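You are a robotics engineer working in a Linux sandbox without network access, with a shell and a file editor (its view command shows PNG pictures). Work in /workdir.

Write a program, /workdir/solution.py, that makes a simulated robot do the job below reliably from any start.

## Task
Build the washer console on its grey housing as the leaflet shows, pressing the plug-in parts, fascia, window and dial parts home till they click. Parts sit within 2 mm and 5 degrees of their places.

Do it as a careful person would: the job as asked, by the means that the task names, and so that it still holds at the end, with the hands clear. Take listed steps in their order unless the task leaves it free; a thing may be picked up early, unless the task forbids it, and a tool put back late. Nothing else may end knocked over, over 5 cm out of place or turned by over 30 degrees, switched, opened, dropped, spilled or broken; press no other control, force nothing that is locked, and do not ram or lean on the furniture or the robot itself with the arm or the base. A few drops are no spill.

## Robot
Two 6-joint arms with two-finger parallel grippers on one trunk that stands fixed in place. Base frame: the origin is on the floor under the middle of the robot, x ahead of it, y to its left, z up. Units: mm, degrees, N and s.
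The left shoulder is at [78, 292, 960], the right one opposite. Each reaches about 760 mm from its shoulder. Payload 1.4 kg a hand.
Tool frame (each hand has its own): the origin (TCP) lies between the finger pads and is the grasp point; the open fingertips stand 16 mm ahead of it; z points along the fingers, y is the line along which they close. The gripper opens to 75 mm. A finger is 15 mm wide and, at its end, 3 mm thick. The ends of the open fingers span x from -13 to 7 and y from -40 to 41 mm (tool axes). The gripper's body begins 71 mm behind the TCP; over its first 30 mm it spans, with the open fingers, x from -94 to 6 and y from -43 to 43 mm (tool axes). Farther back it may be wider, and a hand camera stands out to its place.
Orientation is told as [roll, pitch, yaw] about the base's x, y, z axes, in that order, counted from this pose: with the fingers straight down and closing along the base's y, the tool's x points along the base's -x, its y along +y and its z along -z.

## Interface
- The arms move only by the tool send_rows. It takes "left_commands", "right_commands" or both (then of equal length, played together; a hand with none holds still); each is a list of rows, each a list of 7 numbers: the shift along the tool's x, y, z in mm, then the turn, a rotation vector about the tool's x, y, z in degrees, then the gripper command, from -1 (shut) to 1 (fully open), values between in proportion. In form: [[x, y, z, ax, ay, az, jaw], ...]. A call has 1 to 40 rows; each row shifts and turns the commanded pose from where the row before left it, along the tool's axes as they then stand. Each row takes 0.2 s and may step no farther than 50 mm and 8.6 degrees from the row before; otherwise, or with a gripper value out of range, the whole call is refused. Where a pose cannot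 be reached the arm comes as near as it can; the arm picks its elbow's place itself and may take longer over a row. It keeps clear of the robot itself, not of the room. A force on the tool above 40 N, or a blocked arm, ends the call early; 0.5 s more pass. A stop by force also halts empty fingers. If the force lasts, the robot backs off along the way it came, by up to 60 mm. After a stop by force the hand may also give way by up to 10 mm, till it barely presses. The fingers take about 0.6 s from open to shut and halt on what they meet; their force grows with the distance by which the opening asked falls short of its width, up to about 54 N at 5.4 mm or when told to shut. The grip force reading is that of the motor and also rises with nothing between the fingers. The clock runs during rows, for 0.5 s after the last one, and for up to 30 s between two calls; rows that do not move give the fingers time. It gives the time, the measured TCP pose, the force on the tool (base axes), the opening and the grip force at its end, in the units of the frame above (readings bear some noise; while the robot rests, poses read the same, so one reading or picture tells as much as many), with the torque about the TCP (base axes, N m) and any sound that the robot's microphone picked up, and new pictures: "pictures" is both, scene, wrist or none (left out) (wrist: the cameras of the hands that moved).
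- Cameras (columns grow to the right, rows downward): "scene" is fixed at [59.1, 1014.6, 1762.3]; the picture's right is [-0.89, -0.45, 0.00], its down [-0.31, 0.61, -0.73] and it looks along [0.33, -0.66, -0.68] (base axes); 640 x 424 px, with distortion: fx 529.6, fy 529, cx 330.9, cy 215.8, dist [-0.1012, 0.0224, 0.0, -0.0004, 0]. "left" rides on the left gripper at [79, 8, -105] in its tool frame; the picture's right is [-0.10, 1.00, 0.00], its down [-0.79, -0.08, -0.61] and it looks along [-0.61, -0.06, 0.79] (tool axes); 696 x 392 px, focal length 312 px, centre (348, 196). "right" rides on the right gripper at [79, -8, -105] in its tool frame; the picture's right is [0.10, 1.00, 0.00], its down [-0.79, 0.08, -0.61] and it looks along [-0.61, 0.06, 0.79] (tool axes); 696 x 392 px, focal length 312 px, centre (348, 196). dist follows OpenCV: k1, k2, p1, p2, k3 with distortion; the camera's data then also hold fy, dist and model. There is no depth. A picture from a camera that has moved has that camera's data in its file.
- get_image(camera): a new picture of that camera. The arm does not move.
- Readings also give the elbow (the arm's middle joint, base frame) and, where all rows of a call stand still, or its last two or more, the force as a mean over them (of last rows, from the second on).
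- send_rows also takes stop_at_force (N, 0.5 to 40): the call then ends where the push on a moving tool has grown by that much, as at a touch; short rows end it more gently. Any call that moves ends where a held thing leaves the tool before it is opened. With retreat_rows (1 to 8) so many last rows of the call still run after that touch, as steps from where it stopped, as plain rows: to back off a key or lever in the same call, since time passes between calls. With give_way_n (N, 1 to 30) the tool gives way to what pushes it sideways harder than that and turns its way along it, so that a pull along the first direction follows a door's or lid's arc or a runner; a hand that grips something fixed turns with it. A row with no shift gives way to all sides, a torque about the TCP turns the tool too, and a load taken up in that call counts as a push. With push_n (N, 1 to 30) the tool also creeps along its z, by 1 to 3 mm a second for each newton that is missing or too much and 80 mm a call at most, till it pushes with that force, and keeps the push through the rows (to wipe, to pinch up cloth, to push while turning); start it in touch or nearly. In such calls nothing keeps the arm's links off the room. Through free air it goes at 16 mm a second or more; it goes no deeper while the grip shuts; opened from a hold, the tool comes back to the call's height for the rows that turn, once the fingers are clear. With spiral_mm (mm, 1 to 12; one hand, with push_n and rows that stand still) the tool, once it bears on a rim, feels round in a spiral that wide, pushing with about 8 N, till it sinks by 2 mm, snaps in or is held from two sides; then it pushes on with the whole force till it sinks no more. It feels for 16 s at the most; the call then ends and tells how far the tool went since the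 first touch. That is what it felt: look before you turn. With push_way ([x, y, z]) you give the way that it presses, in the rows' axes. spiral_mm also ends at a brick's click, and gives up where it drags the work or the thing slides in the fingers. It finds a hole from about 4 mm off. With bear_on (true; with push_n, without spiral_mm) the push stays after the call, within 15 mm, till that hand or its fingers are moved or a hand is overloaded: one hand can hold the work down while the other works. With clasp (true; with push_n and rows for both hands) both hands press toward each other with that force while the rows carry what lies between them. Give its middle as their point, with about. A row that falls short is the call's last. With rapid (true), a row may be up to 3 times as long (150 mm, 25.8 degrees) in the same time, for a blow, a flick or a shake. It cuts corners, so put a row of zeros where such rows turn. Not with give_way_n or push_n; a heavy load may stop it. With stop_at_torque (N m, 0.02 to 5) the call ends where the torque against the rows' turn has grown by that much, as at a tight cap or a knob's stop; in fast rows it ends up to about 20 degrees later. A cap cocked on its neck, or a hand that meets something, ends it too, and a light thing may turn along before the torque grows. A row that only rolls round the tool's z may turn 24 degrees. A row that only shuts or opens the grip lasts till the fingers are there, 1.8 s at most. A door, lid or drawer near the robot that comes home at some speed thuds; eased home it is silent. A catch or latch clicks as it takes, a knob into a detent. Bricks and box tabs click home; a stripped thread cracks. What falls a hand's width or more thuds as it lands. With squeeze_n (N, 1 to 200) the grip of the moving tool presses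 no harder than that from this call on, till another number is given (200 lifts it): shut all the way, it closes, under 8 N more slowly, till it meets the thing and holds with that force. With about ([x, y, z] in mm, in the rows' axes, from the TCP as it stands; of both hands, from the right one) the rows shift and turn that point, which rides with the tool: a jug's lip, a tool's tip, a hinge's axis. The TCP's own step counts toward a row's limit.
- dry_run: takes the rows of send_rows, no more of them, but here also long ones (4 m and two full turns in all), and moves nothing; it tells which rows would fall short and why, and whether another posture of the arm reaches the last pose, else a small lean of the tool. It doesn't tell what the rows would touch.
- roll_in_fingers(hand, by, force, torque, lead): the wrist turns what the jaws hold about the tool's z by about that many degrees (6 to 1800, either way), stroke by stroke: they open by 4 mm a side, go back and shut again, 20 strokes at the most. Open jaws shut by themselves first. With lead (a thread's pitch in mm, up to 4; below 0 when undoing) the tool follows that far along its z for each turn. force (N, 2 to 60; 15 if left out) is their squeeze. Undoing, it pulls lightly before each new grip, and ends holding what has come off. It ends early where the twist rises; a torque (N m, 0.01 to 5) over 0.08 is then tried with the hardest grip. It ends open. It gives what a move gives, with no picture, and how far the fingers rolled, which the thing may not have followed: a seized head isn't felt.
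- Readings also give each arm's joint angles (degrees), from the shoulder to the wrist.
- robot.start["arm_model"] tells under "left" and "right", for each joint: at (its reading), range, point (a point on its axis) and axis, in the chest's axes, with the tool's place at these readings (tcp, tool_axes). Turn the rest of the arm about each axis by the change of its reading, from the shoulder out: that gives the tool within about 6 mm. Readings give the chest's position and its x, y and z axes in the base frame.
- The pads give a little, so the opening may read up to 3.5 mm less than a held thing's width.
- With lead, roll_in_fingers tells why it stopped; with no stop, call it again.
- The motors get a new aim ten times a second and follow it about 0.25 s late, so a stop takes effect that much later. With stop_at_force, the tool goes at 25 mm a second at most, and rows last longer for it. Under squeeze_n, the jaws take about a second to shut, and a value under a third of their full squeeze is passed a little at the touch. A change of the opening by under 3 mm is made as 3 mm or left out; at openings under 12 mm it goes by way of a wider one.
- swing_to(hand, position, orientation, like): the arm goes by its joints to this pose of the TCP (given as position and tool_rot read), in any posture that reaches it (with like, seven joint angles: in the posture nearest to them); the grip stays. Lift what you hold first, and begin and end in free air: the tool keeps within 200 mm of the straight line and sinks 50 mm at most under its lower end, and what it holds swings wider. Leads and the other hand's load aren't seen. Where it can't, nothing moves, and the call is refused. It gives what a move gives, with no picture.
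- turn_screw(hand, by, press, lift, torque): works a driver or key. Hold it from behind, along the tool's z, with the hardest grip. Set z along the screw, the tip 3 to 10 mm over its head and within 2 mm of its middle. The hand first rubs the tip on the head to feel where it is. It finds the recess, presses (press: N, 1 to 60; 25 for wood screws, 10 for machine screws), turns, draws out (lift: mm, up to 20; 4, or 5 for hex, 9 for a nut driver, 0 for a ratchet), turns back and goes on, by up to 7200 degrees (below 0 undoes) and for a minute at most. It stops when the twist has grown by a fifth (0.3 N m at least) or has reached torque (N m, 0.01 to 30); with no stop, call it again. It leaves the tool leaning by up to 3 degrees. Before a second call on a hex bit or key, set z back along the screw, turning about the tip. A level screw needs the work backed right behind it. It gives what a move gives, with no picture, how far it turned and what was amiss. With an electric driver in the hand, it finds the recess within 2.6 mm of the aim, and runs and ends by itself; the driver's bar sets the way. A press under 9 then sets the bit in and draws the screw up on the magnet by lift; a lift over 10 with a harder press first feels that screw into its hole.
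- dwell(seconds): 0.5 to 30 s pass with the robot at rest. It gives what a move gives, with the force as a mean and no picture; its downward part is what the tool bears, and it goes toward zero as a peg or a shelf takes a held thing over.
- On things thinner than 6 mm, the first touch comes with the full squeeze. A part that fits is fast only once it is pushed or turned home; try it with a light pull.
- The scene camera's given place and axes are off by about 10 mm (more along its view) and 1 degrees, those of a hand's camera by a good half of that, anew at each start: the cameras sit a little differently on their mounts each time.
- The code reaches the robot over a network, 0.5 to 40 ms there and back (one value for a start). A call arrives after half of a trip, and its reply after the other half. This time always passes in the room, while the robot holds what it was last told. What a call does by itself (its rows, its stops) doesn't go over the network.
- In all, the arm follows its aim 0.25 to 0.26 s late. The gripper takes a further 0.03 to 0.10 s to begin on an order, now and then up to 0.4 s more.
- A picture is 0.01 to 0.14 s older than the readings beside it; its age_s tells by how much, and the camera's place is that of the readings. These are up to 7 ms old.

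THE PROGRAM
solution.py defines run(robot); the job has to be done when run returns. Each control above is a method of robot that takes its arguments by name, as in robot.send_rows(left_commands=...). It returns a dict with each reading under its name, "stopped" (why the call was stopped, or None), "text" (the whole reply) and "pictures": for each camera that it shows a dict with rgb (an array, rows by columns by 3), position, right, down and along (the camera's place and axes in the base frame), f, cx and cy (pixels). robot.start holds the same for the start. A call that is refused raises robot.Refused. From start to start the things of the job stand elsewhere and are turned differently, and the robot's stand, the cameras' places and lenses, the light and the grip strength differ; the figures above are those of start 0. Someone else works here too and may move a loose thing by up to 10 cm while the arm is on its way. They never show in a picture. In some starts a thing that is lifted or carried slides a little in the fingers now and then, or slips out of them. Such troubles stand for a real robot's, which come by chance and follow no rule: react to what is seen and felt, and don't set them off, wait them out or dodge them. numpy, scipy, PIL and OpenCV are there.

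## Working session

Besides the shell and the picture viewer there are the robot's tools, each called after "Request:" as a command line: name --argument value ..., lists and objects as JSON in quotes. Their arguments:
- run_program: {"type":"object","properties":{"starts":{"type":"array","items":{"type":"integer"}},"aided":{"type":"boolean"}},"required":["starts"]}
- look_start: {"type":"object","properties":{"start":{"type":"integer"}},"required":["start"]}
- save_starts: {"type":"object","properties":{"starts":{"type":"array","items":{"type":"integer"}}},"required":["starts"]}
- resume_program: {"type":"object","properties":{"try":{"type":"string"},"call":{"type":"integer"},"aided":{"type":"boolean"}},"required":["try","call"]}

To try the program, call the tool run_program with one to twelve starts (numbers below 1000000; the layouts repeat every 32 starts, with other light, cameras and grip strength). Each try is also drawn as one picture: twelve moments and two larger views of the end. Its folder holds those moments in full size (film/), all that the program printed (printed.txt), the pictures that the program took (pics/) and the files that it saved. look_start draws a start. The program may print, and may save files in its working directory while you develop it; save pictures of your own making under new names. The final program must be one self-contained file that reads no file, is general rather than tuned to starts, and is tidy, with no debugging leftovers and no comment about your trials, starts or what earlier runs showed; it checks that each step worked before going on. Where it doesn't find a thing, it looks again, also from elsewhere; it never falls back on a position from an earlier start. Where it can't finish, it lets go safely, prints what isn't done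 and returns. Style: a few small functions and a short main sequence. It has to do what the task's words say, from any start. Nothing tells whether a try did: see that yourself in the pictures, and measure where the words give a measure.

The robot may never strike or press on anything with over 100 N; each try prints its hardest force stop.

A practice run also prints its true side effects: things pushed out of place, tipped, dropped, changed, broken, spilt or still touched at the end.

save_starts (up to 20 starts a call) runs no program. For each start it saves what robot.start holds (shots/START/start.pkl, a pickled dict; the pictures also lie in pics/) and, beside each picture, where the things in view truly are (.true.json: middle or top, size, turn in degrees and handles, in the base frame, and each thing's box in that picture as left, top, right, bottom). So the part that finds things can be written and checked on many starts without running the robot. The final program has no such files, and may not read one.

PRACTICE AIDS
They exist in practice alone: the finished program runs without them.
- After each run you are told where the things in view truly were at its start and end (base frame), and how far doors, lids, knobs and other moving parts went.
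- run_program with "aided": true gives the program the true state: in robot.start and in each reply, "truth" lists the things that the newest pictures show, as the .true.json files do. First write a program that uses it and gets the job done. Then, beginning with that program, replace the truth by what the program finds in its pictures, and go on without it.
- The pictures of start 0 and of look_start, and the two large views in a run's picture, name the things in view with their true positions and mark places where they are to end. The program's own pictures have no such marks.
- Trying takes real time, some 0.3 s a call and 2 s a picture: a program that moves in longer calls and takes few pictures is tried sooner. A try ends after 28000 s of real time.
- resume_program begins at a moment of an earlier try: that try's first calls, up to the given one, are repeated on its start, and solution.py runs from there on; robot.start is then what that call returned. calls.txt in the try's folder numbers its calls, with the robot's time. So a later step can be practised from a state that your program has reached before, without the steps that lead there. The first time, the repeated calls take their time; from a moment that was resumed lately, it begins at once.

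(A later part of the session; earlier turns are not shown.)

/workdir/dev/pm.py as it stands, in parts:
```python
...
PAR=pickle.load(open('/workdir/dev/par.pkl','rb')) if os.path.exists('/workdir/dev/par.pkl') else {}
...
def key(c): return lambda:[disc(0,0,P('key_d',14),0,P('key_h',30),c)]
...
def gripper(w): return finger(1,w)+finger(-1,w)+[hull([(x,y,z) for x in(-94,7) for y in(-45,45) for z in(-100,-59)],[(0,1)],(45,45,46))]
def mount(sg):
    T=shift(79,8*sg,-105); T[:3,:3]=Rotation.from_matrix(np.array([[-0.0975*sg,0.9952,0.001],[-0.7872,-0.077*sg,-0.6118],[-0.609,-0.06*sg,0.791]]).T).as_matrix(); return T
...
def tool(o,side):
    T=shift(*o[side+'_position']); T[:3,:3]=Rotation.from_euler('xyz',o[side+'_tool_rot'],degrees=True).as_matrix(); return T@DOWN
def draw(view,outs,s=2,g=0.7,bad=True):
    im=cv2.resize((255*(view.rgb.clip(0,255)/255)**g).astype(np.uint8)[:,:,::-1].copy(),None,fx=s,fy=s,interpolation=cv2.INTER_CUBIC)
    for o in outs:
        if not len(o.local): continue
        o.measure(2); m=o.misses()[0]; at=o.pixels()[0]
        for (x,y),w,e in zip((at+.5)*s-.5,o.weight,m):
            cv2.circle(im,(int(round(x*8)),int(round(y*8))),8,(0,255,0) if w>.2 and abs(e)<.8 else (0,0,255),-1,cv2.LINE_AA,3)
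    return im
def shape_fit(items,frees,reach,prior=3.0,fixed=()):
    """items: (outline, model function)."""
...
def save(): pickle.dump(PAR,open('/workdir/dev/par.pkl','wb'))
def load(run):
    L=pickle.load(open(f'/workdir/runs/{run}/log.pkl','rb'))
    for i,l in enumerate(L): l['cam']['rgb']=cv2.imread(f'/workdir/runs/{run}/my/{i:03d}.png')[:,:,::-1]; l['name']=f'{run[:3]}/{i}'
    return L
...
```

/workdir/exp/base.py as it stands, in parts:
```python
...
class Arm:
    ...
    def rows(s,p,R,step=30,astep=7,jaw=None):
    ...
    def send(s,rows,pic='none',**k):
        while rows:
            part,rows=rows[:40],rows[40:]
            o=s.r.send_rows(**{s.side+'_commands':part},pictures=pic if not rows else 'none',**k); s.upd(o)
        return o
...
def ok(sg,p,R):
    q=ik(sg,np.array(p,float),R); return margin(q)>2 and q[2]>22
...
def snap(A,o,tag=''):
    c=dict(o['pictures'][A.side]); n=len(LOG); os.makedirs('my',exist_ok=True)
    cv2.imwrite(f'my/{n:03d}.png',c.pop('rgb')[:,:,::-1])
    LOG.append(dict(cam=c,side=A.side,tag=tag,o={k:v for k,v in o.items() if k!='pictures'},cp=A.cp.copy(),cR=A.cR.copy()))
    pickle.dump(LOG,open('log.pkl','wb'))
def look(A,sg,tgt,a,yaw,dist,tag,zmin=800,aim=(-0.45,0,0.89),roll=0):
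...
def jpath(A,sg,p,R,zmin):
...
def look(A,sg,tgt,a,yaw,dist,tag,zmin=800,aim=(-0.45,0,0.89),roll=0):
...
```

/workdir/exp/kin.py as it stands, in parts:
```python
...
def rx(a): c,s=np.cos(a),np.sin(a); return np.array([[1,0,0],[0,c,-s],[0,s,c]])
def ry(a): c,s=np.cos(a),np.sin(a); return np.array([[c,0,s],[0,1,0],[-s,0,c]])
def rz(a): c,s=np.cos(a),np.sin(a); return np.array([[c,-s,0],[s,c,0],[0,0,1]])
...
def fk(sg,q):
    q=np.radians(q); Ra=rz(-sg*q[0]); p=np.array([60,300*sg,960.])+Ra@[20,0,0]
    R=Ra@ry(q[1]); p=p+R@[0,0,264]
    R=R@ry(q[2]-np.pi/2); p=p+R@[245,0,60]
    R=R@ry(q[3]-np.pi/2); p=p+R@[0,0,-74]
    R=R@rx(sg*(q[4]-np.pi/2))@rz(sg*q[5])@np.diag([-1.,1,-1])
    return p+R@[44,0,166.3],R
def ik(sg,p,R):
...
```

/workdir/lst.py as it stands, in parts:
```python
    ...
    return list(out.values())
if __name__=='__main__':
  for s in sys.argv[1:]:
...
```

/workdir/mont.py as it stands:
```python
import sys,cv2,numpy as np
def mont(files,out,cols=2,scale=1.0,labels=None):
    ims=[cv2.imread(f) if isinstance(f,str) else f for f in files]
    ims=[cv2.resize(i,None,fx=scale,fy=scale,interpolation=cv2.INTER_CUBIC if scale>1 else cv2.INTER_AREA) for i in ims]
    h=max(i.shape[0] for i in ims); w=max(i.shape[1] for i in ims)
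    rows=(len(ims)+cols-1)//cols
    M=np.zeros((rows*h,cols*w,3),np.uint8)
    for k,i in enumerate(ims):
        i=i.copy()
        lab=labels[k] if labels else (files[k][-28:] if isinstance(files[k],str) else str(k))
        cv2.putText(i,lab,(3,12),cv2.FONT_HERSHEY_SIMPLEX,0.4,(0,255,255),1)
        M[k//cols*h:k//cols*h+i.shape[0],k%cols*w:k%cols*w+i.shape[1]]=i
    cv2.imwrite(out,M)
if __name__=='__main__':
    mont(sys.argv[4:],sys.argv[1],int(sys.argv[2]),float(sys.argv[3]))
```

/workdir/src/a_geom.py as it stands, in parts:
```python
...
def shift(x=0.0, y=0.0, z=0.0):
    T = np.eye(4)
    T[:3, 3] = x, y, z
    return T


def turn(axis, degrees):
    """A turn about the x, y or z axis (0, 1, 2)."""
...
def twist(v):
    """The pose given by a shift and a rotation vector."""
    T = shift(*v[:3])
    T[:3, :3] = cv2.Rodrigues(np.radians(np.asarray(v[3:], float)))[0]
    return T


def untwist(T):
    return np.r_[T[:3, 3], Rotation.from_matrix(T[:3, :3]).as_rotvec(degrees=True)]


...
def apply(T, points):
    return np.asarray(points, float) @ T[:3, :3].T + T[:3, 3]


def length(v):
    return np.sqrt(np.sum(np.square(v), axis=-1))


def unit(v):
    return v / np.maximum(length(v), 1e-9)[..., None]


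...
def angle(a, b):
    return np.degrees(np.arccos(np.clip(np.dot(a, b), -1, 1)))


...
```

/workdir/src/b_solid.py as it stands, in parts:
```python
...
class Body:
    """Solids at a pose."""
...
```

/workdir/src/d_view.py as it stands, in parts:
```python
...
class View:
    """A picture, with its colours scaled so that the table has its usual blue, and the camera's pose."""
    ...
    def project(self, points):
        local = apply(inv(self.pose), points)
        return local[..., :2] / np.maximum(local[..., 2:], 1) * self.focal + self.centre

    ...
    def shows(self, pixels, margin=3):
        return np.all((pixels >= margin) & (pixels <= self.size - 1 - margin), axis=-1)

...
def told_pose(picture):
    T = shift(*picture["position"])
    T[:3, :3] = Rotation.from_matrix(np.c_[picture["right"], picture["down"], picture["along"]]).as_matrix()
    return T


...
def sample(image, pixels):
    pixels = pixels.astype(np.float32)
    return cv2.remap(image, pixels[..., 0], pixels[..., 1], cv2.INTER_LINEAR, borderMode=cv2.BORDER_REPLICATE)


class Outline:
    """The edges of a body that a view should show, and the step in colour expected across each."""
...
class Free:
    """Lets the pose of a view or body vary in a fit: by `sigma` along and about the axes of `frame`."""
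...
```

```bash
cd /workdir; cat > dev/bfit2.py <<'EOF'
exec(open('/workdir/dev/pm.py').read())
sys.path.insert(0,'/workdir'); from mont import mont
L=load('006_start1')+load('007_start1')+load('008_start1')
P0=pickle.load(open('dev/poses0.pkl','rb'))
def at(x,y,z,yaw): return shift(x,y,z)@turn(2,yaw)
RED=(190,70,65); BLUE=(70,110,190); KG=(135,138,140); KGR=(85,170,100)
OB=[(board,at(315,0,752,-90)),(housing,at(410,0,740,-90)),(fascia,at(490,-14,740,-89)),(frame,at(540,266,740,-105)),
    (key(RED),at(243,-179,740,0)),(key(BLUE),at(218,-269,740,0)),(key(KG),at(586,17,740,0)),(key(KG),at(207,159,740,0)),(key(KG),at(255,19,740,0)),(key(KGR),at(359,-21,740,0)),
    (lring,at(534,-303,740,0)),(buzzer,at(588,78,740,0))]
B=[Body(f(),T) for f,T in OB]
FB=[Free(b,np.array([.3,.3,0,0,0,.3])) for b in B]
VS=[];FV=[]
for l in L:
    v=View(l['cam'],P0[l['name']]); side=l['side']; sg=1 if side=='left' else -1; v.name=l['name']; del v.rgb
    v.riders=[Body(gripper(l['o'][side+'_grip_width']),inv(mount(sg)))]
    VS.append(v); FV.append(Free(v,np.array([4,4,4,1,1,1.])))
for it,reach in enumerate((8,7,6,5,4,4,3,3,2,2)):
    for b,(f,T) in zip(B,OB): b.solids=f()
    items=[]
    for v in VS:
        for b,(f,T) in zip(B,OB):
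            if length(b.pose[:3,3]-v.pose[:3,3])<330:
                o=Outline(v,b,[c for c in B if c is not b])
                if len(o.local)>3: items.append((o,f))
    sd=shape_fit(items,FB+FV,reach,prior=.5)
print(' '.join(f'{n}={PAR[n]:.1f}' for n in sd))
print([fr.value[[0,1,5]] for fr in FB]); save()
pickle.dump({v.name:v.pose for v in VS},open('dev/poses1.pkl','wb')); pickle.dump([b.pose for b in B],open('dev/ob1.pkl','wb'))
EOF
cat > dev/show.py <<'EOF'
exec(open('/workdir/dev/pm.py').read())
sys.path.insert(0,'/workdir'); from mont import mont
L={l['name']:l for l in load('006_start1')+load('007_start1')+load('008_start1')}
P1=pickle.load(open('dev/poses1.pkl','rb'))
RED=(190,70,65); BLUE=(70,110,190); KG=(135,138,140); KGR=(85,170,100)
B=[Body(f(),T) for f,T in zip((board,housing,fascia,frame,key(RED),key(BLUE),key(KG),key(KG),key(KG),key(KGR),lring,buzzer),pickle.load(open('dev/ob1.pkl','rb')))]
ims=[]
for n in sys.argv[1:]:
    l=L[n]; v=View(l['cam'],P1[n]); side=l['side']; sg=1 if side=='left' else -1
    v.riders=[Body(gripper(l['o'][side+'_grip_width']),inv(mount(sg)))]
    ims.append(draw(v,[Outline(v,b,[c for c in B if c is not b]) for b in B],2.5)[:560])
mont(ims,'v/a.png',1,1,sys.argv[1:])
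EOF
time python3 dev/bfit2.py && python3 dev/show.py 006/6 006/13
```

```text
median miss 0.681 max step 2.0
median miss 0.374 max step 1.4
median miss 0.333 max step 1.41
median miss 0.32 max step 0.71
median miss 0.308 max step 0.51
median miss 0.297 max step 0.26
median miss 0.29 max step 0.19
median miss 0.284 max step 0.2
median miss 0.276 max step 0.15
median miss 0.27 max step 0.09
b_t=1.4 b_ky=-11.6 b_kx=-63.6 b_kp=21.0 b_sy=12.2 b_sh=5.4 b_l=280.9 b_w=47.0 b_hx=79.0 b_hy=16.1 b_hd=5.1 b_swd=8.7 b_swh=2.0 b_pin=68.1 b_pind=4.2 b_pinh=14.8 b_r1=-118.2 b_r2=-84.2 b_rl=16.9 b_rw=11.7 b_ril=12.1 b_riw=6.5 b_c=-52.1 b_cl=17.9 b_cw=10.0 b_cil=13.3 b_ciw=4.1 b_z=-25.2 b_zd=13.0 b_zi=6.7 b_dx=46.0 b_dy=6.0 b_dl=31.1 b_dw=10.0 b_dil=27.8 b_diw=4.1 b_dh=12.2 b_ox=110.1 b_oy=0.0 b_od=24.7 b_oi=11.8 b_oh=5.2 b_tx=4.9 b_ty=12.4 b_tl=21.5 b_tw=18.0 b_th=19.6 b_yl=13.6 b_yw=18.3 h_t=3.5 h_h=11.1 h_l=294.1 h_w=60.5 h_ol=288.4 h_ow=54.3 h_il=282.0 h_iw=47.9 h_px=79.0 h_py=16.1 h_pd=4.7 h_ph=15.9 h_r0=-135.1 h_rw=4.2 h_rh=7.1 h_r1=-85.1 h_r2=-21.8 h_r3=44.9 h_r4=102.0 h_r5=135.1 f_h=32.0 f_t=3.1 f_kx=-63.6 f_kp=21.0 f_ky=-11.5 f_kd=15.1 f_ox=110.2 f_oy=0.1 f_od=31.4 f_wx=45.9 f_wy=0.1 f_wl=51.6 f_ww=27.7 f_l=294.4 f_w=60.2 key_d=13.7 key_h=27.4 k_h=11.4 k_l=147.3 k_w=22.4 k_kp=21.0 k_kd=14.2 k_pin=68.1 k_pd=5.0 z_d=13.7 z_p=5.3 z_h=15.0 z_pd=6.8 l_d=41.0 l_h=21.5 l_i=25.5
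[array([ 0.05, -0.18, -0.11]), array([-0.03, -0.23, -0.05]), array([-0.41, -0.35, -0.47]), array([0.01, 0.11, 0.12]), array([-0.4 ,  0.28,  0.  ]), array([ 0.23, -0.24,  0.  ]), array([0.08, 0.54, 0.  ]), array([-0.44,  0.25,  0.  ]), array([ 0.41, -0.23,  0.  ]), array([-0.02, -0.16, -0.  ]), array([-0.28,  0.04,  0.  ]), array([0.69, 0.26, 0.  ])]
real	1m50.566s
user	2m29.599s
sys	0m0.570s
```

View /workdir/v/a.png

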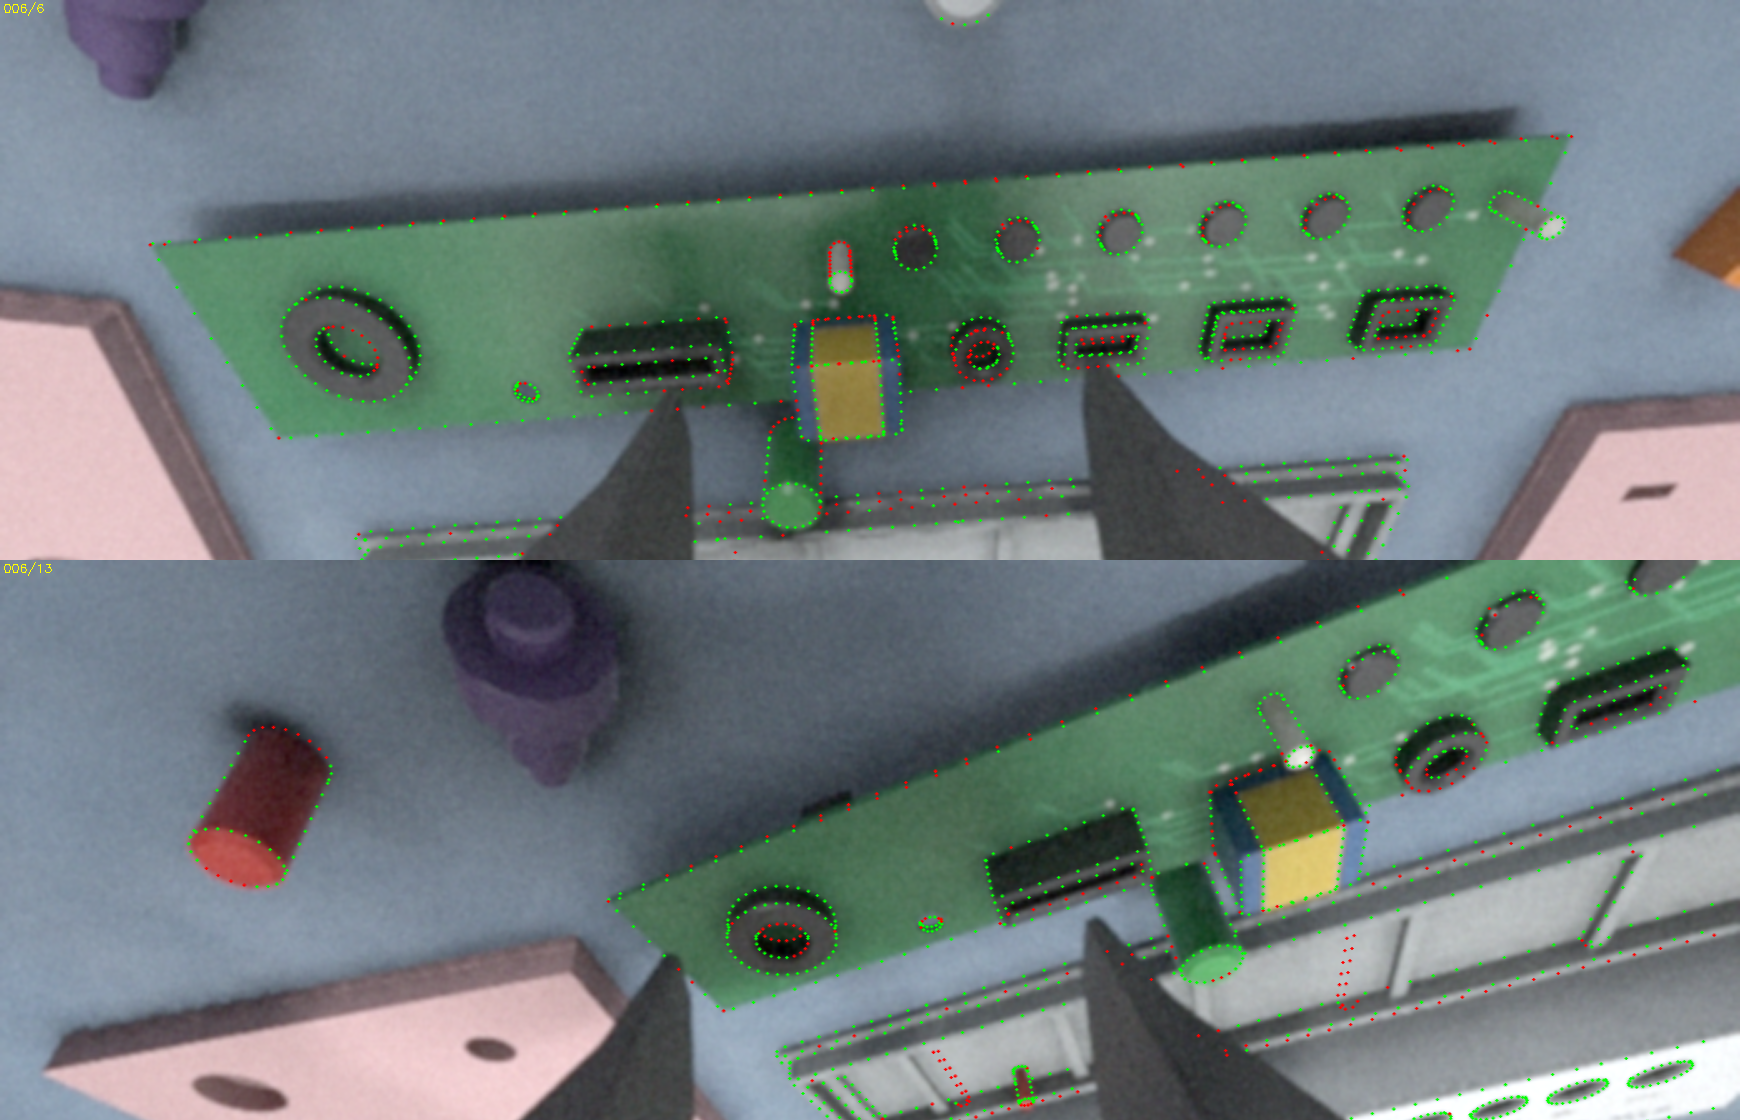

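```bash
cd /workdir; cat > dev/armfit.py <<'EOF'
exec(open('/workdir/dev/pm.py').read()); exec(open('/workdir/exp/kin.py').read())
from scipy.optimize import least_squares
L=load('006_start1')+load('007_start1')+load('008_start1')
P1=pickle.load(open('dev/poses1.pkl','rb'))
def FK(sg,q):
    p,R=fk(sg,q); T=shift(*p); T[:3,:3]=R; return T
def grav(sg,q):
    # potential gradient with point masses
    def U(q):
        a=np.radians(q); Ra=rz(-sg*a[0]); p=np.array([60,300*sg,960.])+Ra@[20,0,0]
        R=Ra@ry(a[1]); u=1.5*(p+R@[0,0,132])[2]; p=p+R@[0,0,264]
        R=R@ry(a[2]-np.pi/2); u+=1.0*(p+R@[130,0,50])[2]; p=p+R@[245,0,60]
        R=R@ry(a[3]-np.pi/2); u+=.4*(p+R@[0,0,-50])[2]; p=p+R@[0,0,-74]
        R=R@rx(sg*(a[4]-np.pi/2))@rz(sg*a[5])@np.diag([-1.,1,-1]); u+=.8*(p+R@[10,0,70])[2]
        return u*9.81e-3
    return np.array([(U(q+np.eye(6)[i]*.01)-U(q))/np.radians(.01) for i in range(6)])
for side,sg in(('left',1),('right',-1)):
    D=[l for l in L if l['side']==side and (l['tag'] in('board','hous','fascia') or l['name'] in ('007/17','007/18','007/19','008/0','008/1','008/2','008/3','008/14','008/16','008/17','008/33','008/35','008/41','007/6','007/7'))]
    Q=np.array([np.delete(l['o'][side+'_joint angles'],2) for l in D])
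    Qk=np.array([ik(sg,tool(l['o'],side)[:3,3],tool(l['o'],side)[:3,:3]) for l in D]); print('read joints vs ik of read pose',(Q-Qk).mean(0),(Q-Qk).std(0))
    Qc=np.array([ik(sg,l['cp'],l['cR']) for l in D]); print('read - commanded',(Qk-Qc).mean(0),(Qk-Qc).std(0))
    Q=Qk
    G=np.array([grav(sg,q) for q in Q]); S=np.sign(Qc-Qk)
    prev=np.r_[Qc[:1],Qc[:-1]]; S2=np.tanh((Qc-prev)/1)
    M=inv(tool(D[0]['o'],side))@told_pose(D[0]['cam']); print(untwist(inv(mount(sg))@M))
    def res(x,use):
        out=[]
        for l,q,g,s in zip(D,Q,G,S2):
            T=FK(sg,q+x[:6]+use[0]*x[12:18]*g+use[1]*x[18:24]*s+use[2]*x[24:30]*np.tanh(g/.15))@shift(*x[6:9])@M@twist([0,0,0,*x[9:12]])
            tgt=shift(0,0,130)
            e=untwist(inv(T@tgt)@P1[l['name']]@tgt); out.append(e*[1,1,1,2,2,2])
        return np.r_[np.ravel(out),x[:6]/3,x[6:9]/5,x[9:12]/1,x[12:]/1]
    for use in((0,0,0),(1,0,0),(1,1,0),(1,0,1),(1,1,1)):
        r=least_squares(res,np.zeros(30),args=(use,),loss='soft_l1'); E=r.fun[:6*len(D)].reshape(-1,6)/[1,1,1,2,2,2]
        print(side,use,'rms',E.std(0),'med',np.median(np.abs(E),0)); print('  off',r.x[:6],'mount',r.x[6:12],'\n  comp',r.x[12:18],'back',r.x[18:24],'gsign',r.x[24:])
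    print('grav range',G.min(0),G.max(0))
EOF
python3 dev/armfit.py
```

```text
read joints vs ik of read pose [-0.   -0.02  0.03 -0.01 -0.01 -0.01] [0.03 0.11 0.22 0.13 0.04 0.05]
read - commanded [ 0.16  0.55 -1.31  0.87  0.07 -3.42] [ 1.03  3.74  7.35  3.68  0.24 21.34]
[-0.19  0.66 -0.49  0.15 -0.02 -0.11]
left (0, 0, 0) rms [1.53 1.75 2.41 0.78 0.39 0.16] med [0.78 0.8  0.46 0.15 0.09 0.12]
  off [ 0.58  0.72 -0.62  0.57  2.36  2.09] mount [-1.96 -2.47 -6.64 -0.22  0.19  0.13] 
  comp [0. 0. 0. 0. 0. 0.] back [0. 0. 0. 0. 0. 0.] gsign [0. 0. 0. 0. 0. 0.]
left (1, 0, 0) rms [1.38 1.73 2.5  0.75 0.39 0.17] med [0.65 0.54 0.4  0.07 0.08 0.15]
  off [ 0.59  0.59 -1.16  0.8   2.36  2.1 ] mount [-1.89 -2.49 -5.1  -0.23  0.19  0.14] 
  comp [ 0.    0.01 -0.12 -0.69  0.08  0.  ] back [0. 0. 0. 0. 0. 0.] gsign [0. 0. 0. 0. 0. 0.]
left (1, 1, 0) rms [1.01 1.68 2.47 0.74 0.38 0.13] med [0.41 0.49 0.36 0.09 0.06 0.08]
  off [ 0.59  0.95 -1.36  0.63  2.34  2.1 ] mount [-2.05 -2.64 -6.35 -0.25  0.2   0.15] 
  comp [ 0.    0.03 -0.19 -0.42 -1.    0.  ] back [-0.16  0.    0.   -0.01 -0.03  0.03] gsign [0. 0. 0. 0. 0. 0.]
left (1, 0, 1) rms [1.37 1.73 2.49 0.75 0.39 0.17] med [0.62 0.48 0.47 0.09 0.08 0.14]
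  off [ 0.59  0.49 -0.99  0.87  2.36  2.1 ] mount [-1.84 -2.5  -4.86 -0.23  0.19  0.13] 
  comp [-0.    0.   -0.09 -0.24 -0.12  0.  ] back [-0.  0.  0.  0. -0.  0.] gsign [-0.   -0.05  0.1  -0.22  0.04  0.  ]
left (1, 1, 1) rms [1.01 1.68 2.46 0.74 0.37 0.13] med [0.42 0.52 0.35 0.1  0.06 0.08]
  off [ 0.59  0.75 -1.17  0.69  2.33  2.1 ] mount [-1.97 -2.64 -6.   -0.22  0.2   0.15] 
  comp [-0.    0.02 -0.16 -0.19 -0.13  0.  ] back [-0.17  0.01  0.01  0.02 -0.01  0.03] gsign [ 0.   -0.08  0.12 -0.16 -0.27  0.01]
grav range [  0.   -11.68  -4.32  -0.58  -0.16  -0.  ] [ 0.   -3.58 -3.14  0.52  0.16  0.  ]
read joints vs ik of read pose [-0.    0.01 -0.02  0.01  0.   -0.01] [0.04 0.04 0.06 0.05 0.04 0.03]
read - commanded [ 0.03 -0.22  0.13  0.    0.01  0.01] [0.13 0.29 0.5  0.38 0.19 0.16]
[-1.27 -0.72 -0.93  0.16  0.01 -0.  ]
right (0, 0, 0) rms [1.22 1.35 0.94 0.23 0.17 0.24] med [0.73 0.73 0.67 0.17 0.09 0.15]
  off [ 0.35 -0.68  1.5  -2.1   0.28 -0.27] mount [-0.6   2.69  0.57 -0.51  0.47  0.04] 
  comp [0. 0. 0. 0. 0. 0.] back [0. 0. 0. 0. 0. 0.] gsign [0. 0. 0. 0. 0. 0.]
right (1, 0, 0) rms [0.68 0.83 0.94 0.2  0.18 0.21] med [0.48 0.4  0.48 0.18 0.09 0.12]
  off [ 0.34 -1.75  0.25 -1.98  0.28 -0.25] mount [-0.32  2.69  2.87 -0.44  0.53  0.07] 
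  comp [-0.   -0.06 -0.4  -0.26 -0.39  0.  ] back [0. 0. 0. 0. 0. 0.] gsign [0. 0. 0. 0. 0. 0.]
right (1, 1, 0) rms [0.66 0.84 0.95 0.19 0.17 0.19] med [0.51 0.35 0.52 0.17 0.08 0.12]
  off [ 0.33 -1.56  0.27 -2.11  0.27 -0.26] mount [-0.36  2.77  2.17 -0.46  0.52  0.06] 
  comp [ 0.   -0.05 -0.4  -0.2  -0.55  0.  ] back [-0.05 -0.04 -0.09 -0.07 -0.02 -0.03] gsign [0. 0. 0. 0. 0. 0.]
right (1, 0, 1) rms [0.69 0.82 0.93 0.2  0.19 0.22] med [0.5  0.38 0.5  0.17 0.09 0.12]
  off [ 0.33 -1.68  0.27 -1.93  0.27 -0.26] mount [-0.27  2.68  3.16 -0.45  0.53  0.07] 
  comp [ 0.   -0.07 -0.38 -0.28 -0.08  0.  ] back [-0.  0. -0. -0. -0. -0.] gsign [ 0.    0.17 -0.03 -0.02 -0.11  0.  ]
right (1, 1, 1) rms [0.65 0.83 0.94 0.2  0.17 0.2 ] med [0.48 0.34 0.54 0.16 0.08 0.12]
  off [ 0.32 -1.51  0.29 -2.04  0.25 -0.27] mount [-0.29  2.76  2.51 -0.47  0.52  0.06] 
  comp [-0.   -0.06 -0.38 -0.24 -0.06  0.  ] back [-0.06 -0.04 -0.08 -0.06 -0.01 -0.03] gsign [-0.    0.15 -0.03 -0.02 -0.18  0.  ]
grav range [  0.   -11.59  -4.28  -0.59  -0.16  -0.  ] [ 0.   -4.16 -3.22  0.51  0.16  0.  ]
```

```bash
cd /workdir; cat > exp/e5.py <<'EOF'
def run(robot):
    rng=np.random.default_rng(0)
    for side,sg,yaw,tgt in(('left',1,-20,(315,50,753)),('right',-1,20,(315,-50,753))):
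        A=Arm(robot,side); home=A.cp.copy(),A.cR.copy()
        look(A,sg,tgt,0,yaw,130,'c',zmin=790)
        q0=ik(sg,A.cp,A.cR); q=q0.copy()
        for i in range(30):
            q=q0+(q-q0)*.7+rng.normal(size=6)*(0.6 if i<15 else 0.25)
            p,R=fk(sg,q); o=A.send(A.rows(p,R),'wrist'); snap(A,o,'m')
            if i%10==0:
                o2=robot.dwell(seconds=3); print(np.round(np.array(o2[side+'_position'])-o[side+'_position'],2))
        A.send(jpath(A,sg,*home,820))
EOF
cat exp/kin.py exp/base.py exp/e5.py > solution.py
```

```text
(no output)
```

Request:
run_program --starts '[1]' --aided true

```text
start 1: the program ran to its end; ended at 76 s after 72 calls; force stops 0; side effects: none; picture: runs/011_start1/film.png
truly, at the start (base frame, mm): console housing middle [410.0, 0.0, 749.0], turned -90.0 degrees; circuit board middle [315.0, 0.0, 763.0], turned -90.0 degrees; key frame middle [540.0, 266.0, 746.0], turned -105.0 degrees; red push key middle [243.0, -179.0, 755.0], turned 113.0 degrees; blue push key middle [218.0, -269.0, 755.0], turned -95.0 degrees; grey push key middle [586.0, 17.0, 755.0], turned -54.0 degrees; grey push key middle [207.0, 159.0, 755.0], turned 65.0 degrees; grey push key middle [255.0, 19.0, 755.0], turned -30.0 degrees; green push key middle [359.0, -21.0, 755.0], turned 96.0 degrees; light ring middle [534.0, -303.0, 751.0], turned 24.0 degrees; console fascia middle [490.0, -14.0, 756.0], turned -89.0 degrees; relay middle [611.0, 236.0, 747.0], turned -3.0 degrees; relay middle [321.0, 203.0, 747.0], turned -22.0 degrees; film capacitor middle [207.0, 57.0, 745.0], turned 56.0 degrees; buzzer middle [588.0, 78.0, 748.0], turned -117.0 degrees; time display middle [502.0, 404.0, 746.0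], turned -48.0 degrees
truly, at the end (base frame, mm): console housing middle [410.0, 0.0, 749.0], turned -90.0 degrees; circuit board middle [315.0, 0.0, 763.0], turned -90.0 degrees; key frame middle [540.0, 266.0, 746.0], turned -105.0 degrees; red push key middle [243.0, -179.0, 755.0], turned 113.0 degrees; blue push key middle [218.0, -269.0, 755.0], turned -95.0 degrees; grey push key middle [586.0, 17.0, 755.0], turned -54.0 degrees; grey push key middle [207.0, 159.0, 755.0], turned 65.0 degrees; grey push key middle [255.0, 19.0, 755.0], turned -30.0 degrees; green push key middle [359.0, -21.0, 755.0], turned 96.0 degrees; light ring middle [534.0, -303.0, 751.0], turned 24.0 degrees; console fascia middle [490.0, -14.0, 756.0], turned -89.0 degrees; relay middle [611.0, 236.0, 747.0], turned -3.0 degrees; relay middle [321.0, 203.0, 747.0], turned -22.0 degrees; film capacitor middle [207.0, 57.0, 745.0], turned 56.0 degrees; buzzer middle [588.0, 78.0, 748.0], turned -117.0 degrees; time display middle [502.0, 404.0, 746.0], turned -48.0 degrees
{'stopped': None, 'text': 'every row is in reach', 'every row is in reach': '', 'truth': [{'name': 'console housing', 'centre': [410.0, 0.0, 749.0], 'size': [294.0, 60.0, 18.0], 'yaw': -90.0, 'tilt': 0, 'foot_top_z': [740.0, 758.0]}, {'name': 'circuit board', 'centre': [315.0, 0.0, 763.0], 'size': [281.0, 47.0, 22.0], 'yaw': -90.0, 'tilt': 0, 'foot_top_z': [752.0, 774.0]}, {'name': 'key frame', 'centre': [540.0, 266.0, 746.0], 'size': [147.0, 22.0, 12.0], 'yaw': -105.0, 'tilt': 0, 'foot_top_z': [740.0, 752.0]}, {'name': 'red push key', 'centre': [243.0, -179.0, 755.0], 'size': [14.0, 14.0, 30.0], 'yaw': 113.0, 'tilt': 0, 'foot_top_z': [740.0, 770.0]}, {'name': 'blue push key', 'centre': [218.0, -269.0, 755.0], 'size':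 [14.0, 14.0, 30.0], 'yaw': -95.0, 'tilt': 0, 'foot_top_z': [740.0, 770.0]}, {'name': 'grey push key', 'centre': [586.0, 17.0, 755.0], 'size': [14.0, 14.0, 30.0], 'yaw': -54.0, 'tilt': 0, 'foot_top_z': [740.0, 770.0]}, {'name': 'grey push key', 'centre': [207.0, 159.0, 755.0], 'size': [14.0, 14.0, 30.0], 'yaw': 65.0, 'tilt': 0, 'foot_top_z': [740.0, 770.0]}, {'name': 'grey push key', 'centre': [255.0, 19.0, 755.0], 'size': [14.0, 14.0, 30.0], 'yaw': -30.0, 'tilt': 0, 'foot_top_z': [740.0, 770.0]}, {'name': 'green push key', 'centre': [359.0, -21.0, 755.0], 'size': [14.0, 14.0, 30.0], 'yaw': 96.0, 'tilt': 0, 'foot_top_z': [740.0, 770.0]}, {'name': 'light ring', 'centre': [534.0, -303.0, 751.0], 'size': [42.0, 40.0, 22.0], 'yaw': 24.0, 'tilt': 0, 'foot_top_z': [740.0, 762.0]}, {'name': 'console fascia', 'centre': [490.0, -14.0, 756.0], 'size': [294.0, 60.0, 33.0], 'yaw': -89.0, 'tilt': 0, 'foot_top_z': [740.0, 773.0]}, {'name': 'relay', 'centre': [611.0, 236.0, 747.0], 'size': [19.0, 15.0, 20.0], 'yaw': -3.0, 'tilt': 90, 'foot_top_z': [740.0, 755.0]}, {'name': 'relay', 'centre': [321.0, 203.0, 747.0], 'size': [19.0, 15.0, 20.0], 'yaw': -22.0, 'tilt': 90, 'foot_top_z': [740.0, 755.0]}, {'name': 'film capacitor', 'centre': [207.0, 57.0, 745.0], 'size': [18.0, 11.0, 20.0], 'yaw': 56.0, 'tilt': 90, 'foot_top_z': [740.0, 751.0]}, {'name': 'buzzer', 'centre': [588.0, 78.0, 748.0], 'size': [14.0, 14.0, 16.0], 'yaw': -117.0, 'tilt': 0, 'foot_top_z': [740.0, 756.0]}, {'name': 'time display', 'centre': [502.0, 404.0, 746.0], 'size': [50.0, 24.0, 16.0], 'yaw': -48.0, 'tilt': 22, 'foot_top_z': [734.0, 757.0]}], 'pictures': {}} 0.08852005004882812
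[0.1 0.  0. ]
[-0.1  0.  -0.1]
[ 0.   0.2 -0.1]
[-0.1 -0.1  0. ]
[-0.3 -0.3 -0.4]
[ 0.  -0.1  0. ]
```

```bash
cd /workdir; cat > dev/back.py <<'EOF'
exec(open('/workdir/dev/pm.py').read()); exec(open('/workdir/exp/kin.py').read())
L=load('011_start1'); RED=(190,70,65); BLUE=(70,110,190); KG=(135,138,140); KGR=(85,170,100)
B=[Body(f(),T) for f,T in zip((board,housing,fascia,frame,key(RED),key(BLUE),key(KG),key(KG),key(KG),key(KGR),lring,buzzer),pickle.load(open('dev/ob1.pkl','rb')))]
B=[B[i] for i in(0,1,4,7,8,9)]
def FK(sg,q):
    p,R=fk(sg,q); T=shift(*p); T[:3,:3]=R; return T
CAL={1:([0.59,0.95,-1.36,0.63,2.34,2.1],[-2.05,-2.64,-6.35,-0.25,0.2,0.15]),-1:([0.35,-0.68,1.5,-2.1,0.28,-0.27],[-0.6,2.69,0.57,-0.51,0.47,0.04])}
for side,sg in(('left',1),('right',-1)):
    D=[l for l in L if l['side']==side]; off,mo=CAL[sg]; M=shift(*mo[:3])@mount(sg)@twist([0,0,0,*mo[3:]]); rows=[]
    for l in D:
        T=tool(l['o'],side); q=np.delete(l['o'][side+'_joint angles'],2); qk=ik(sg,T[:3,3],T[:3,:3]); qc=ik(sg,l['cp'],l['cR'])
        v=View(l['cam'],FK(sg,qk+off)@M); v.riders=[Body(gripper(75),inv(M))]; fr=Free(v,np.array([3,3,3,1,1,1.]))
        for rs in((8,6,4),(3,2,2)):
            outs=[o for o in [Outline(v,b,[c for c in B if c is not b]) for b in B] if len(o.local)]; C=fit(outs,[fr],rs)
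        Tt=v.pose@inv(M); qt=ik(sg,Tt[:3,3],Tt[:3,:3]); rows.append(np.r_[qc,qk,qt,Tt[:3,3]-FK(sg,qk+off)[:3,3]])
    R=np.array(rows); qc,qk,qt=R[:,:6],R[:,6:12],R[:,12:18]; print(side,'sd fit',np.sqrt(np.diag(C)),'tcp err sd',R[:,18:].std(0))
    for j in range(6):
        e=qt[:,j]-qk[:,j]; e-=e.mean(); d=qc[:,j]-qk[:,j]; mv=np.r_[0,np.diff(qk[:,j])]
        print(' j',j,'cmd-read: min %.2f max %.2f'%(d.min(),d.max()),'true-read sd %.3f'%e.std(),'slope on d %.2f'%np.polyfit(d,e,1)[0],'res %.3f'%(e-np.polyval(np.polyfit(d,e,1),d)).std())
    for j in (0,2): print(np.c_[qc[:,j]-qc[0,j],qk[:,j]-qc[0,j],qt[:,j]-qc[0,j]-(qt-qk)[:,j].mean()][:22].T)
EOF
python3 dev/back.py
```

```text
left sd fit [0.17 0.18 0.17 0.05 0.06 0.03] tcp err sd [0.57 0.58 0.21]
 j 0 cmd-read: min -0.22 max 0.48 true-read sd 0.123 slope on d -0.38 res 0.107
 j 1 cmd-read: min -0.58 max 0.94 true-read sd 0.052 slope on d -0.06 res 0.046
 j 2 cmd-read: min -0.72 max 0.48 true-read sd 0.071 slope on d -0.03 res 0.070
 j 3 cmd-read: min -0.35 max 0.29 true-read sd 0.091 slope on d 0.03 res 0.091
 j 4 cmd-read: min -0.26 max 0.30 true-read sd 0.056 slope on d 0.09 res 0.055
 j 5 cmd-read: min -0.26 max 0.38 true-read sd 0.051 slope on d -0.12 res 0.048
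[[ 0.    0.08  0.84 -0.81 -0.32  0.32 -0.38 -0.66  0.35  1.32  0.15 -0.15  0.84  1.19  0.86 -0.16 -0.19 -0.09 -0.1  -0.64 -0.27  0.01]
 [-0.24 -0.06  0.55 -0.66 -0.44  0.22 -0.26 -0.59  0.01  1.06  0.17 -0.19  0.36  1.04  0.8  -0.16 -0.12 -0.02 -0.03 -0.41 -0.28 -0.13]
 [-0.19 -0.18  0.4  -0.51 -0.52  0.07 -0.1  -0.43 -0.06  0.92  0.37 -0.04  0.25  0.89  0.92 -0.06 -0.07 -0.08 -0.06 -0.24 -0.23 -0.24]]
[[ 0.    0.38 -0.15 -0.85 -0.68 -0.92 -0.74 -0.05  0.13  0.3   0.47  1.37  1.34  2.03  1.54  1.42  0.89  0.29  0.42  0.15  0.46  0.34]
 [ 0.72  0.7   0.23 -0.79 -0.43 -0.84 -0.39  0.12  0.37  0.75  0.74  1.11  1.49  1.56  1.72  1.53  0.99  0.36  0.47  0.23  0.15  0.11]
 [ 0.8   0.75  0.36 -0.9  -0.37 -0.98 -0.36  0.04  0.35  0.73  0.73  1.21  1.56  1.57  1.63  1.56  1.11  0.42  0.37  0.18  0.15  0.17]]
right sd fit [0.13 0.16 0.14 0.04 0.05 0.03] tcp err sd [0.59 0.57 0.19]
 j 0 cmd-read: min -0.40 max 0.16 true-read sd 0.128 slope on d -0.40 res 0.111
 j 1 cmd-read: min -0.57 max 0.48 true-read sd 0.046 slope on d -0.00 res 0.046
 j 2 cmd-read: min -0.56 max 0.25 true-read sd 0.053 slope on d 0.09 res 0.050
 j 3 cmd-read: min -0.31 max 0.66 true-read sd 0.056 slope on d 0.02 res 0.056
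 j 4 cmd-read: min -0.36 max 0.28 true-read sd 0.067 slope on d -0.09 res 0.065
 j 5 cmd-read: min -0.38 max 0.23 true-read sd 0.040 slope on d 0.07 res 0.039
[[ 0.   -0.12 -0.37  0.39 -0.01  0.48  0.42  0.29 -0.19 -0.42 -1.04  0.05 -0.2   0.5  -0.15 -0.11  0.61  0.44  0.25  0.02 -0.23  0.14]
 [ 0.36  0.2  -0.08  0.28  0.17  0.36  0.44  0.25  0.06 -0.01 -0.79 -0.04 -0.07  0.42  0.1   0.13  0.55  0.43  0.24  0.12  0.07  0.13]
 [ 0.38  0.36  0.07  0.14  0.17  0.24  0.31  0.38  0.18 -0.13 -0.6  -0.18  0.03  0.27  0.26  0.25  0.36  0.43  0.41  0.23  0.2   0.2 ]]
[[ 0.    0.37  0.47  0.16 -0.29 -0.1  -0.54 -0.9  -0.93 -1.07 -1.81 -0.76 -0.72 -0.02 -0.44 -0.67 -0.67 -0.79 -1.29 -1.19 -0.91 -0.5 ]
 [-0.05  0.14  0.44  0.52 -0.18 -0.04 -0.25 -0.34 -0.51 -1.32 -1.96 -0.49 -0.6   0.24 -0.38 -0.62 -0.68 -0.69 -0.9  -1.21 -0.59 -0.46]
 [-0.1   0.09  0.42  0.54 -0.1  -0.1  -0.26 -0.37 -0.53 -1.22 -1.86 -0.57 -0.54  0.26 -0.41 -0.6  -0.67 -0.63 -0.87 -1.13 -0.71 -0.43]]
```

```bash
cd /workdir; python3 - <<'EOF'
import cv2,numpy as np
from mont import mont
a=cv2.imread('runs/006_start1/my/021.png'); b=cv2.imread('runs/006_start1/my/019.png')
mont([a[60:260],b[20:240]],'v/a.png',1,2.4,['21','19'])
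EOF
```

```text
(no output)
```

View /workdir/v/a.png

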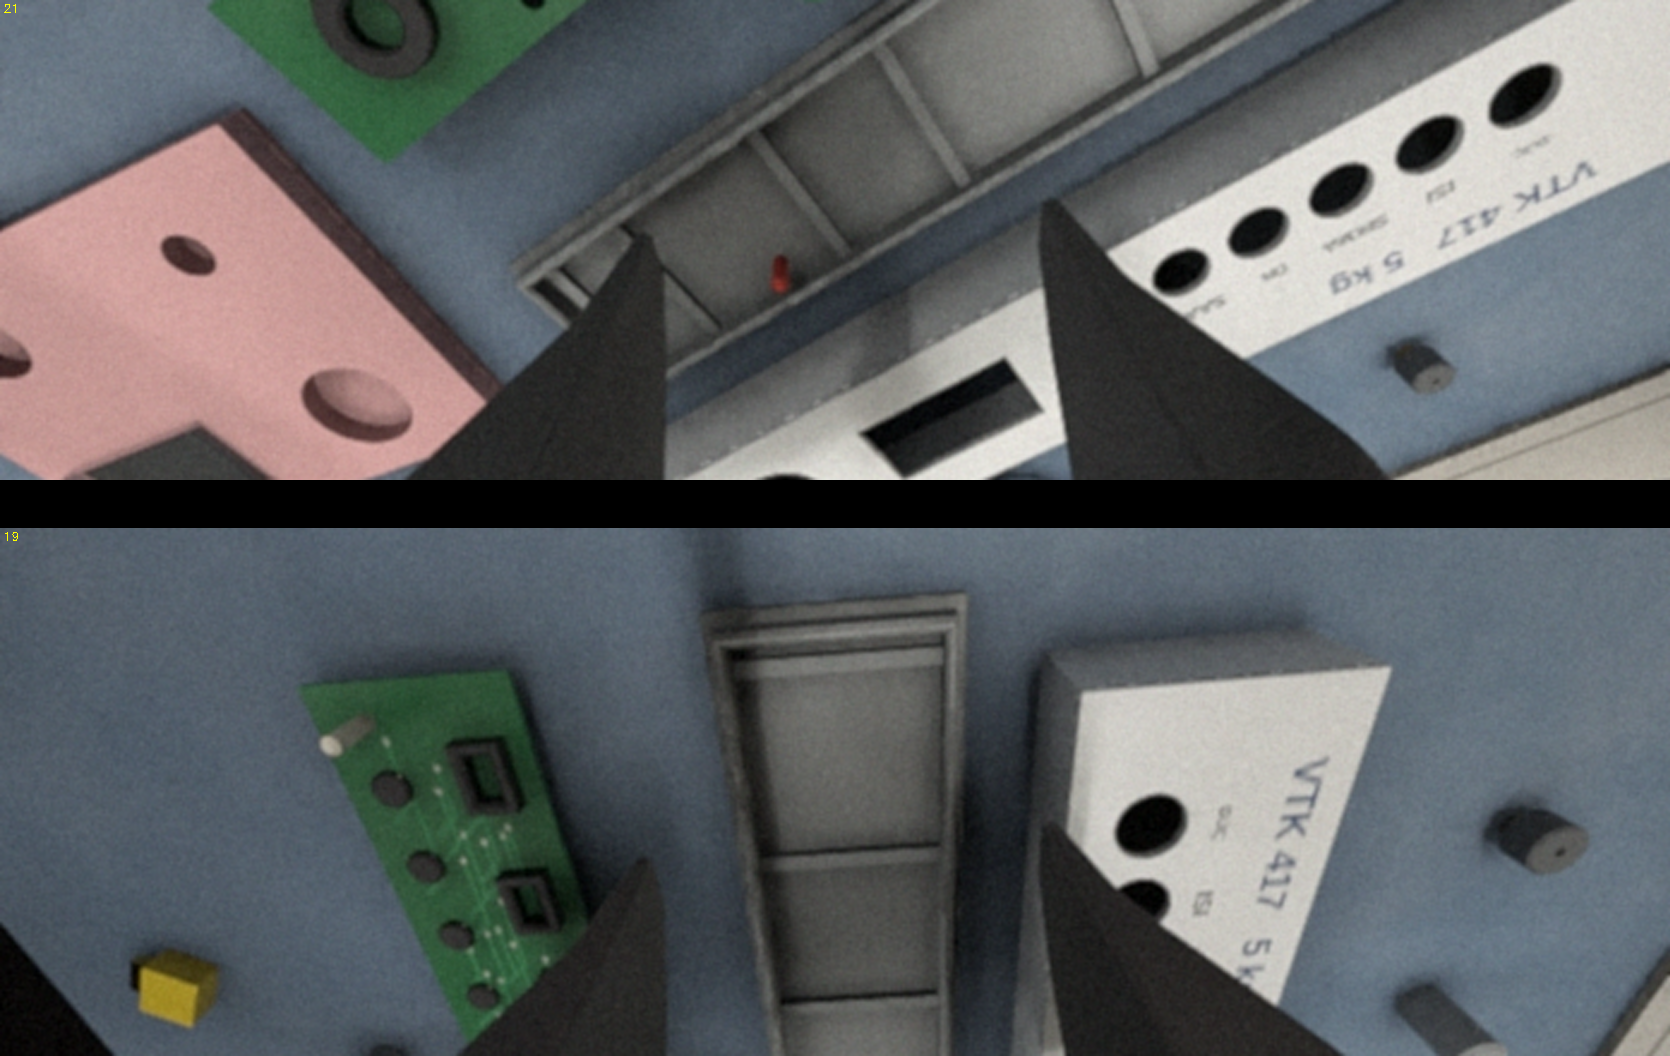

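```bash
cd /workdir; cat > dev/ortho.py <<'EOF'
exec(open('/workdir/dev/pm.py').read())
sys.path.insert(0,'/workdir'); from mont import mont
L={l['name']:l for l in load('006_start1')+load('007_start1')+load('008_start1')}
P1=pickle.load(open('dev/poses1.pkl','rb'))
def ortho(T,xr,yr,z,res=4,names=None,top=7):
    xs=np.arange(xr[0],xr[1],1/res); ys=np.arange(yr[1],yr[0],-1/res); G=np.stack(np.meshgrid(xs,ys),-1); G=apply(T,np.dstack([G,np.full(G.shape[:2],z)]))
    ims=[];ws=[]
    for n in names or L:
        l=L[n]; v=View(l['cam'],P1[n]); px=v.project(G); d=G-v.pose[:3,3]; ok=v.shows(px)&(d@v.pose[:3,2]>20)
        ok&=~((px[...,1]>135)&((np.abs(np.abs(px[...,0]-348)-85)<25+(px[...,1]-135)*.9)|(px[...,1]>270)))
        if ok.mean()<.05: continue
        ims.append(sample(v.rgb,px).clip(0,255).astype(np.uint8)); ws.append((ok*(-d[...,2])**2/length(d)**3).astype(np.float32))
    ws=np.array(ws); idx=np.argsort(-ws,0)[:top]; S=np.take_along_axis(np.array(ims),idx[...,None],0)
    im=np.median(S,0).astype(np.uint8)[:,:,::-1].copy()
    for x in range(int(np.ceil(xr[0]/10))*10,int(xr[1]),10):
        u=int((x-xr[0])*res); cv2.line(im,(u,0),(u,8 if x%50 else 16),(0,0,255),1)
        if x%50==0: cv2.putText(im,str(x),(u-10,28),0,.4,(0,0,255))
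    for y in range(int(np.ceil(yr[0]/10))*10,int(yr[1]),10):
        u=int((yr[1]-y)*res); cv2.line(im,(0,u),(8 if y%50 else 16,u),(0,0,255),1)
        if y%50==0: cv2.putText(im,str(y),(18,u+4),0,.4,(0,0,255))
    return im
if __name__=='__main__':
    ob=pickle.load(open('dev/ob1.pkl','rb'))
    a=ortho(ob[1],(-155,155),(-36,36),7,4)
    W=turn(2,-90)
    b=ortho(W,(-330,-170),(340,480),752,3.8); c=ortho(W,(190,350),(320,460),752,3.8)
    cv2.imwrite('v/a.png',np.vstack([a[:,:1216],np.hstack([b,c])[:,:1216]]))
EOF
python3 dev/ortho.py
```

```text
(no output)
```

View /workdir/v/a.png

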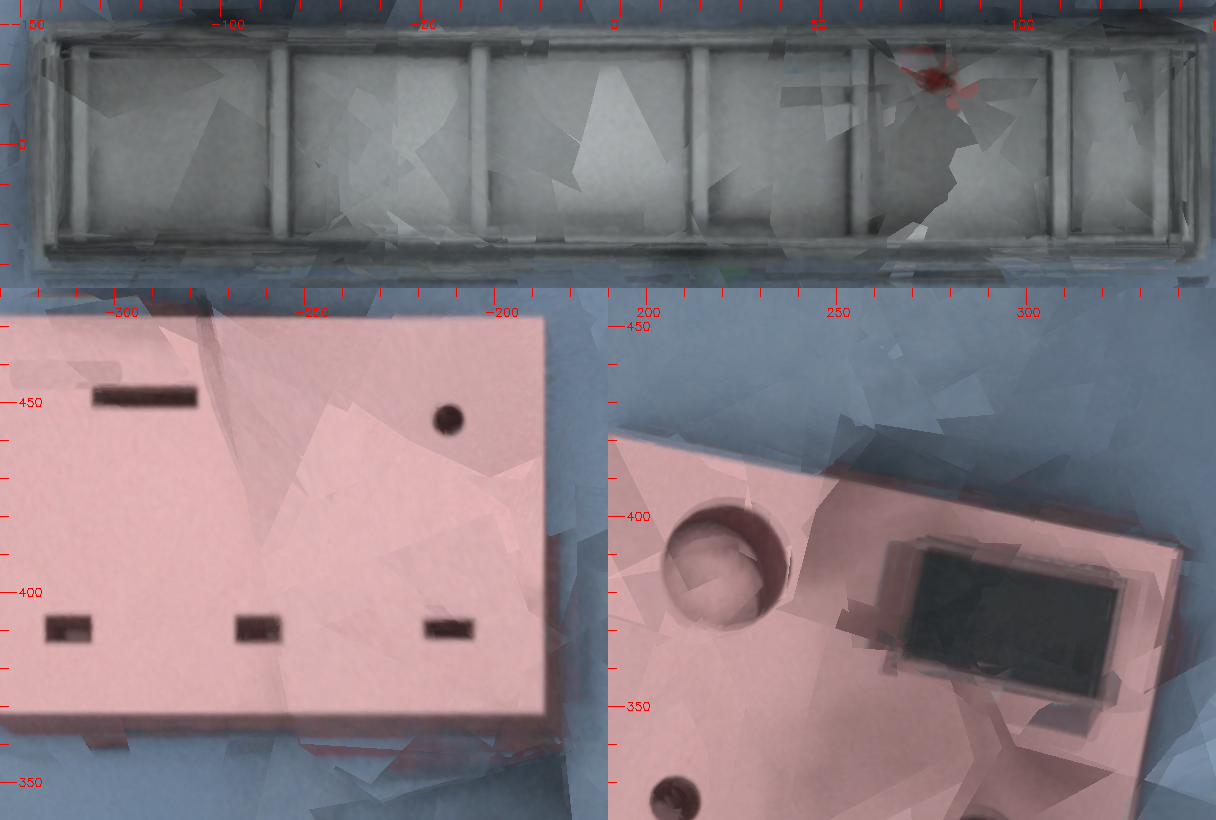

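```bash
cd /workdir; cat > dev/crops.py <<'EOF'
exec(open('/workdir/dev/pm.py').read())
sys.path.insert(0,'/workdir'); from mont import mont
L={l['name']:l for l in load('006_start1')+load('007_start1')+load('008_start1')}
P1=pickle.load(open('dev/poses1.pkl','rb'))
def crops(p,r,n=6,size=200):
    out=[]
    for k,l in L.items():
        T=P1[k]; loc=apply(inv(T),p)
        if loc[2]<50: continue
        px=loc[:2]/loc[2]*312.3+[348,196]
        if not(30<px[0]<666 and 20<px[1]<300) or (px[1]>125 and abs(abs(px[0]-348)-85)<35+(px[1]-125)*.9): continue
        out.append((loc[2],k,px,unit(np.array(p)-T[:3,3])))
    out.sort(key=lambda a:a[0]); sel=[]
    for o in out:
        if all(angle(o[3],s[3])>17 for s in sel): sel.append(o)
    ims=[]
    for z,k,px,_ in sel[:n]:
        h=r*312/z; s=size/2/h; v=View(L[k]['cam'])
        im=cv2.warpAffine((255*(v.rgb.clip(0,255)/255)**.75).astype(np.uint8)[:,:,::-1].copy(),np.array([[s,0,size/2-s*px[0]],[0,s,size/2-s*px[1]]]),(size,size),flags=cv2.INTER_CUBIC)
        cv2.putText(im,k,(2,10),0,.35,(0,0,255)); ims.append(im)
    return np.hstack(ims+[np.zeros((size,size,3),np.uint8)]*(n-len(ims)))
if __name__=='__main__':
    cv2.imwrite('v/a.png',np.vstack([crops(p,r,7) for p,r in(((371,-296,753),42),((470,-390,750),36),((600,-70,745),45),((630,-360,744),36),((321,203,747),20),((250,-122,750),32),((502,404,746),34))]))
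EOF
python3 dev/crops.py
```

```text
(no output)
```

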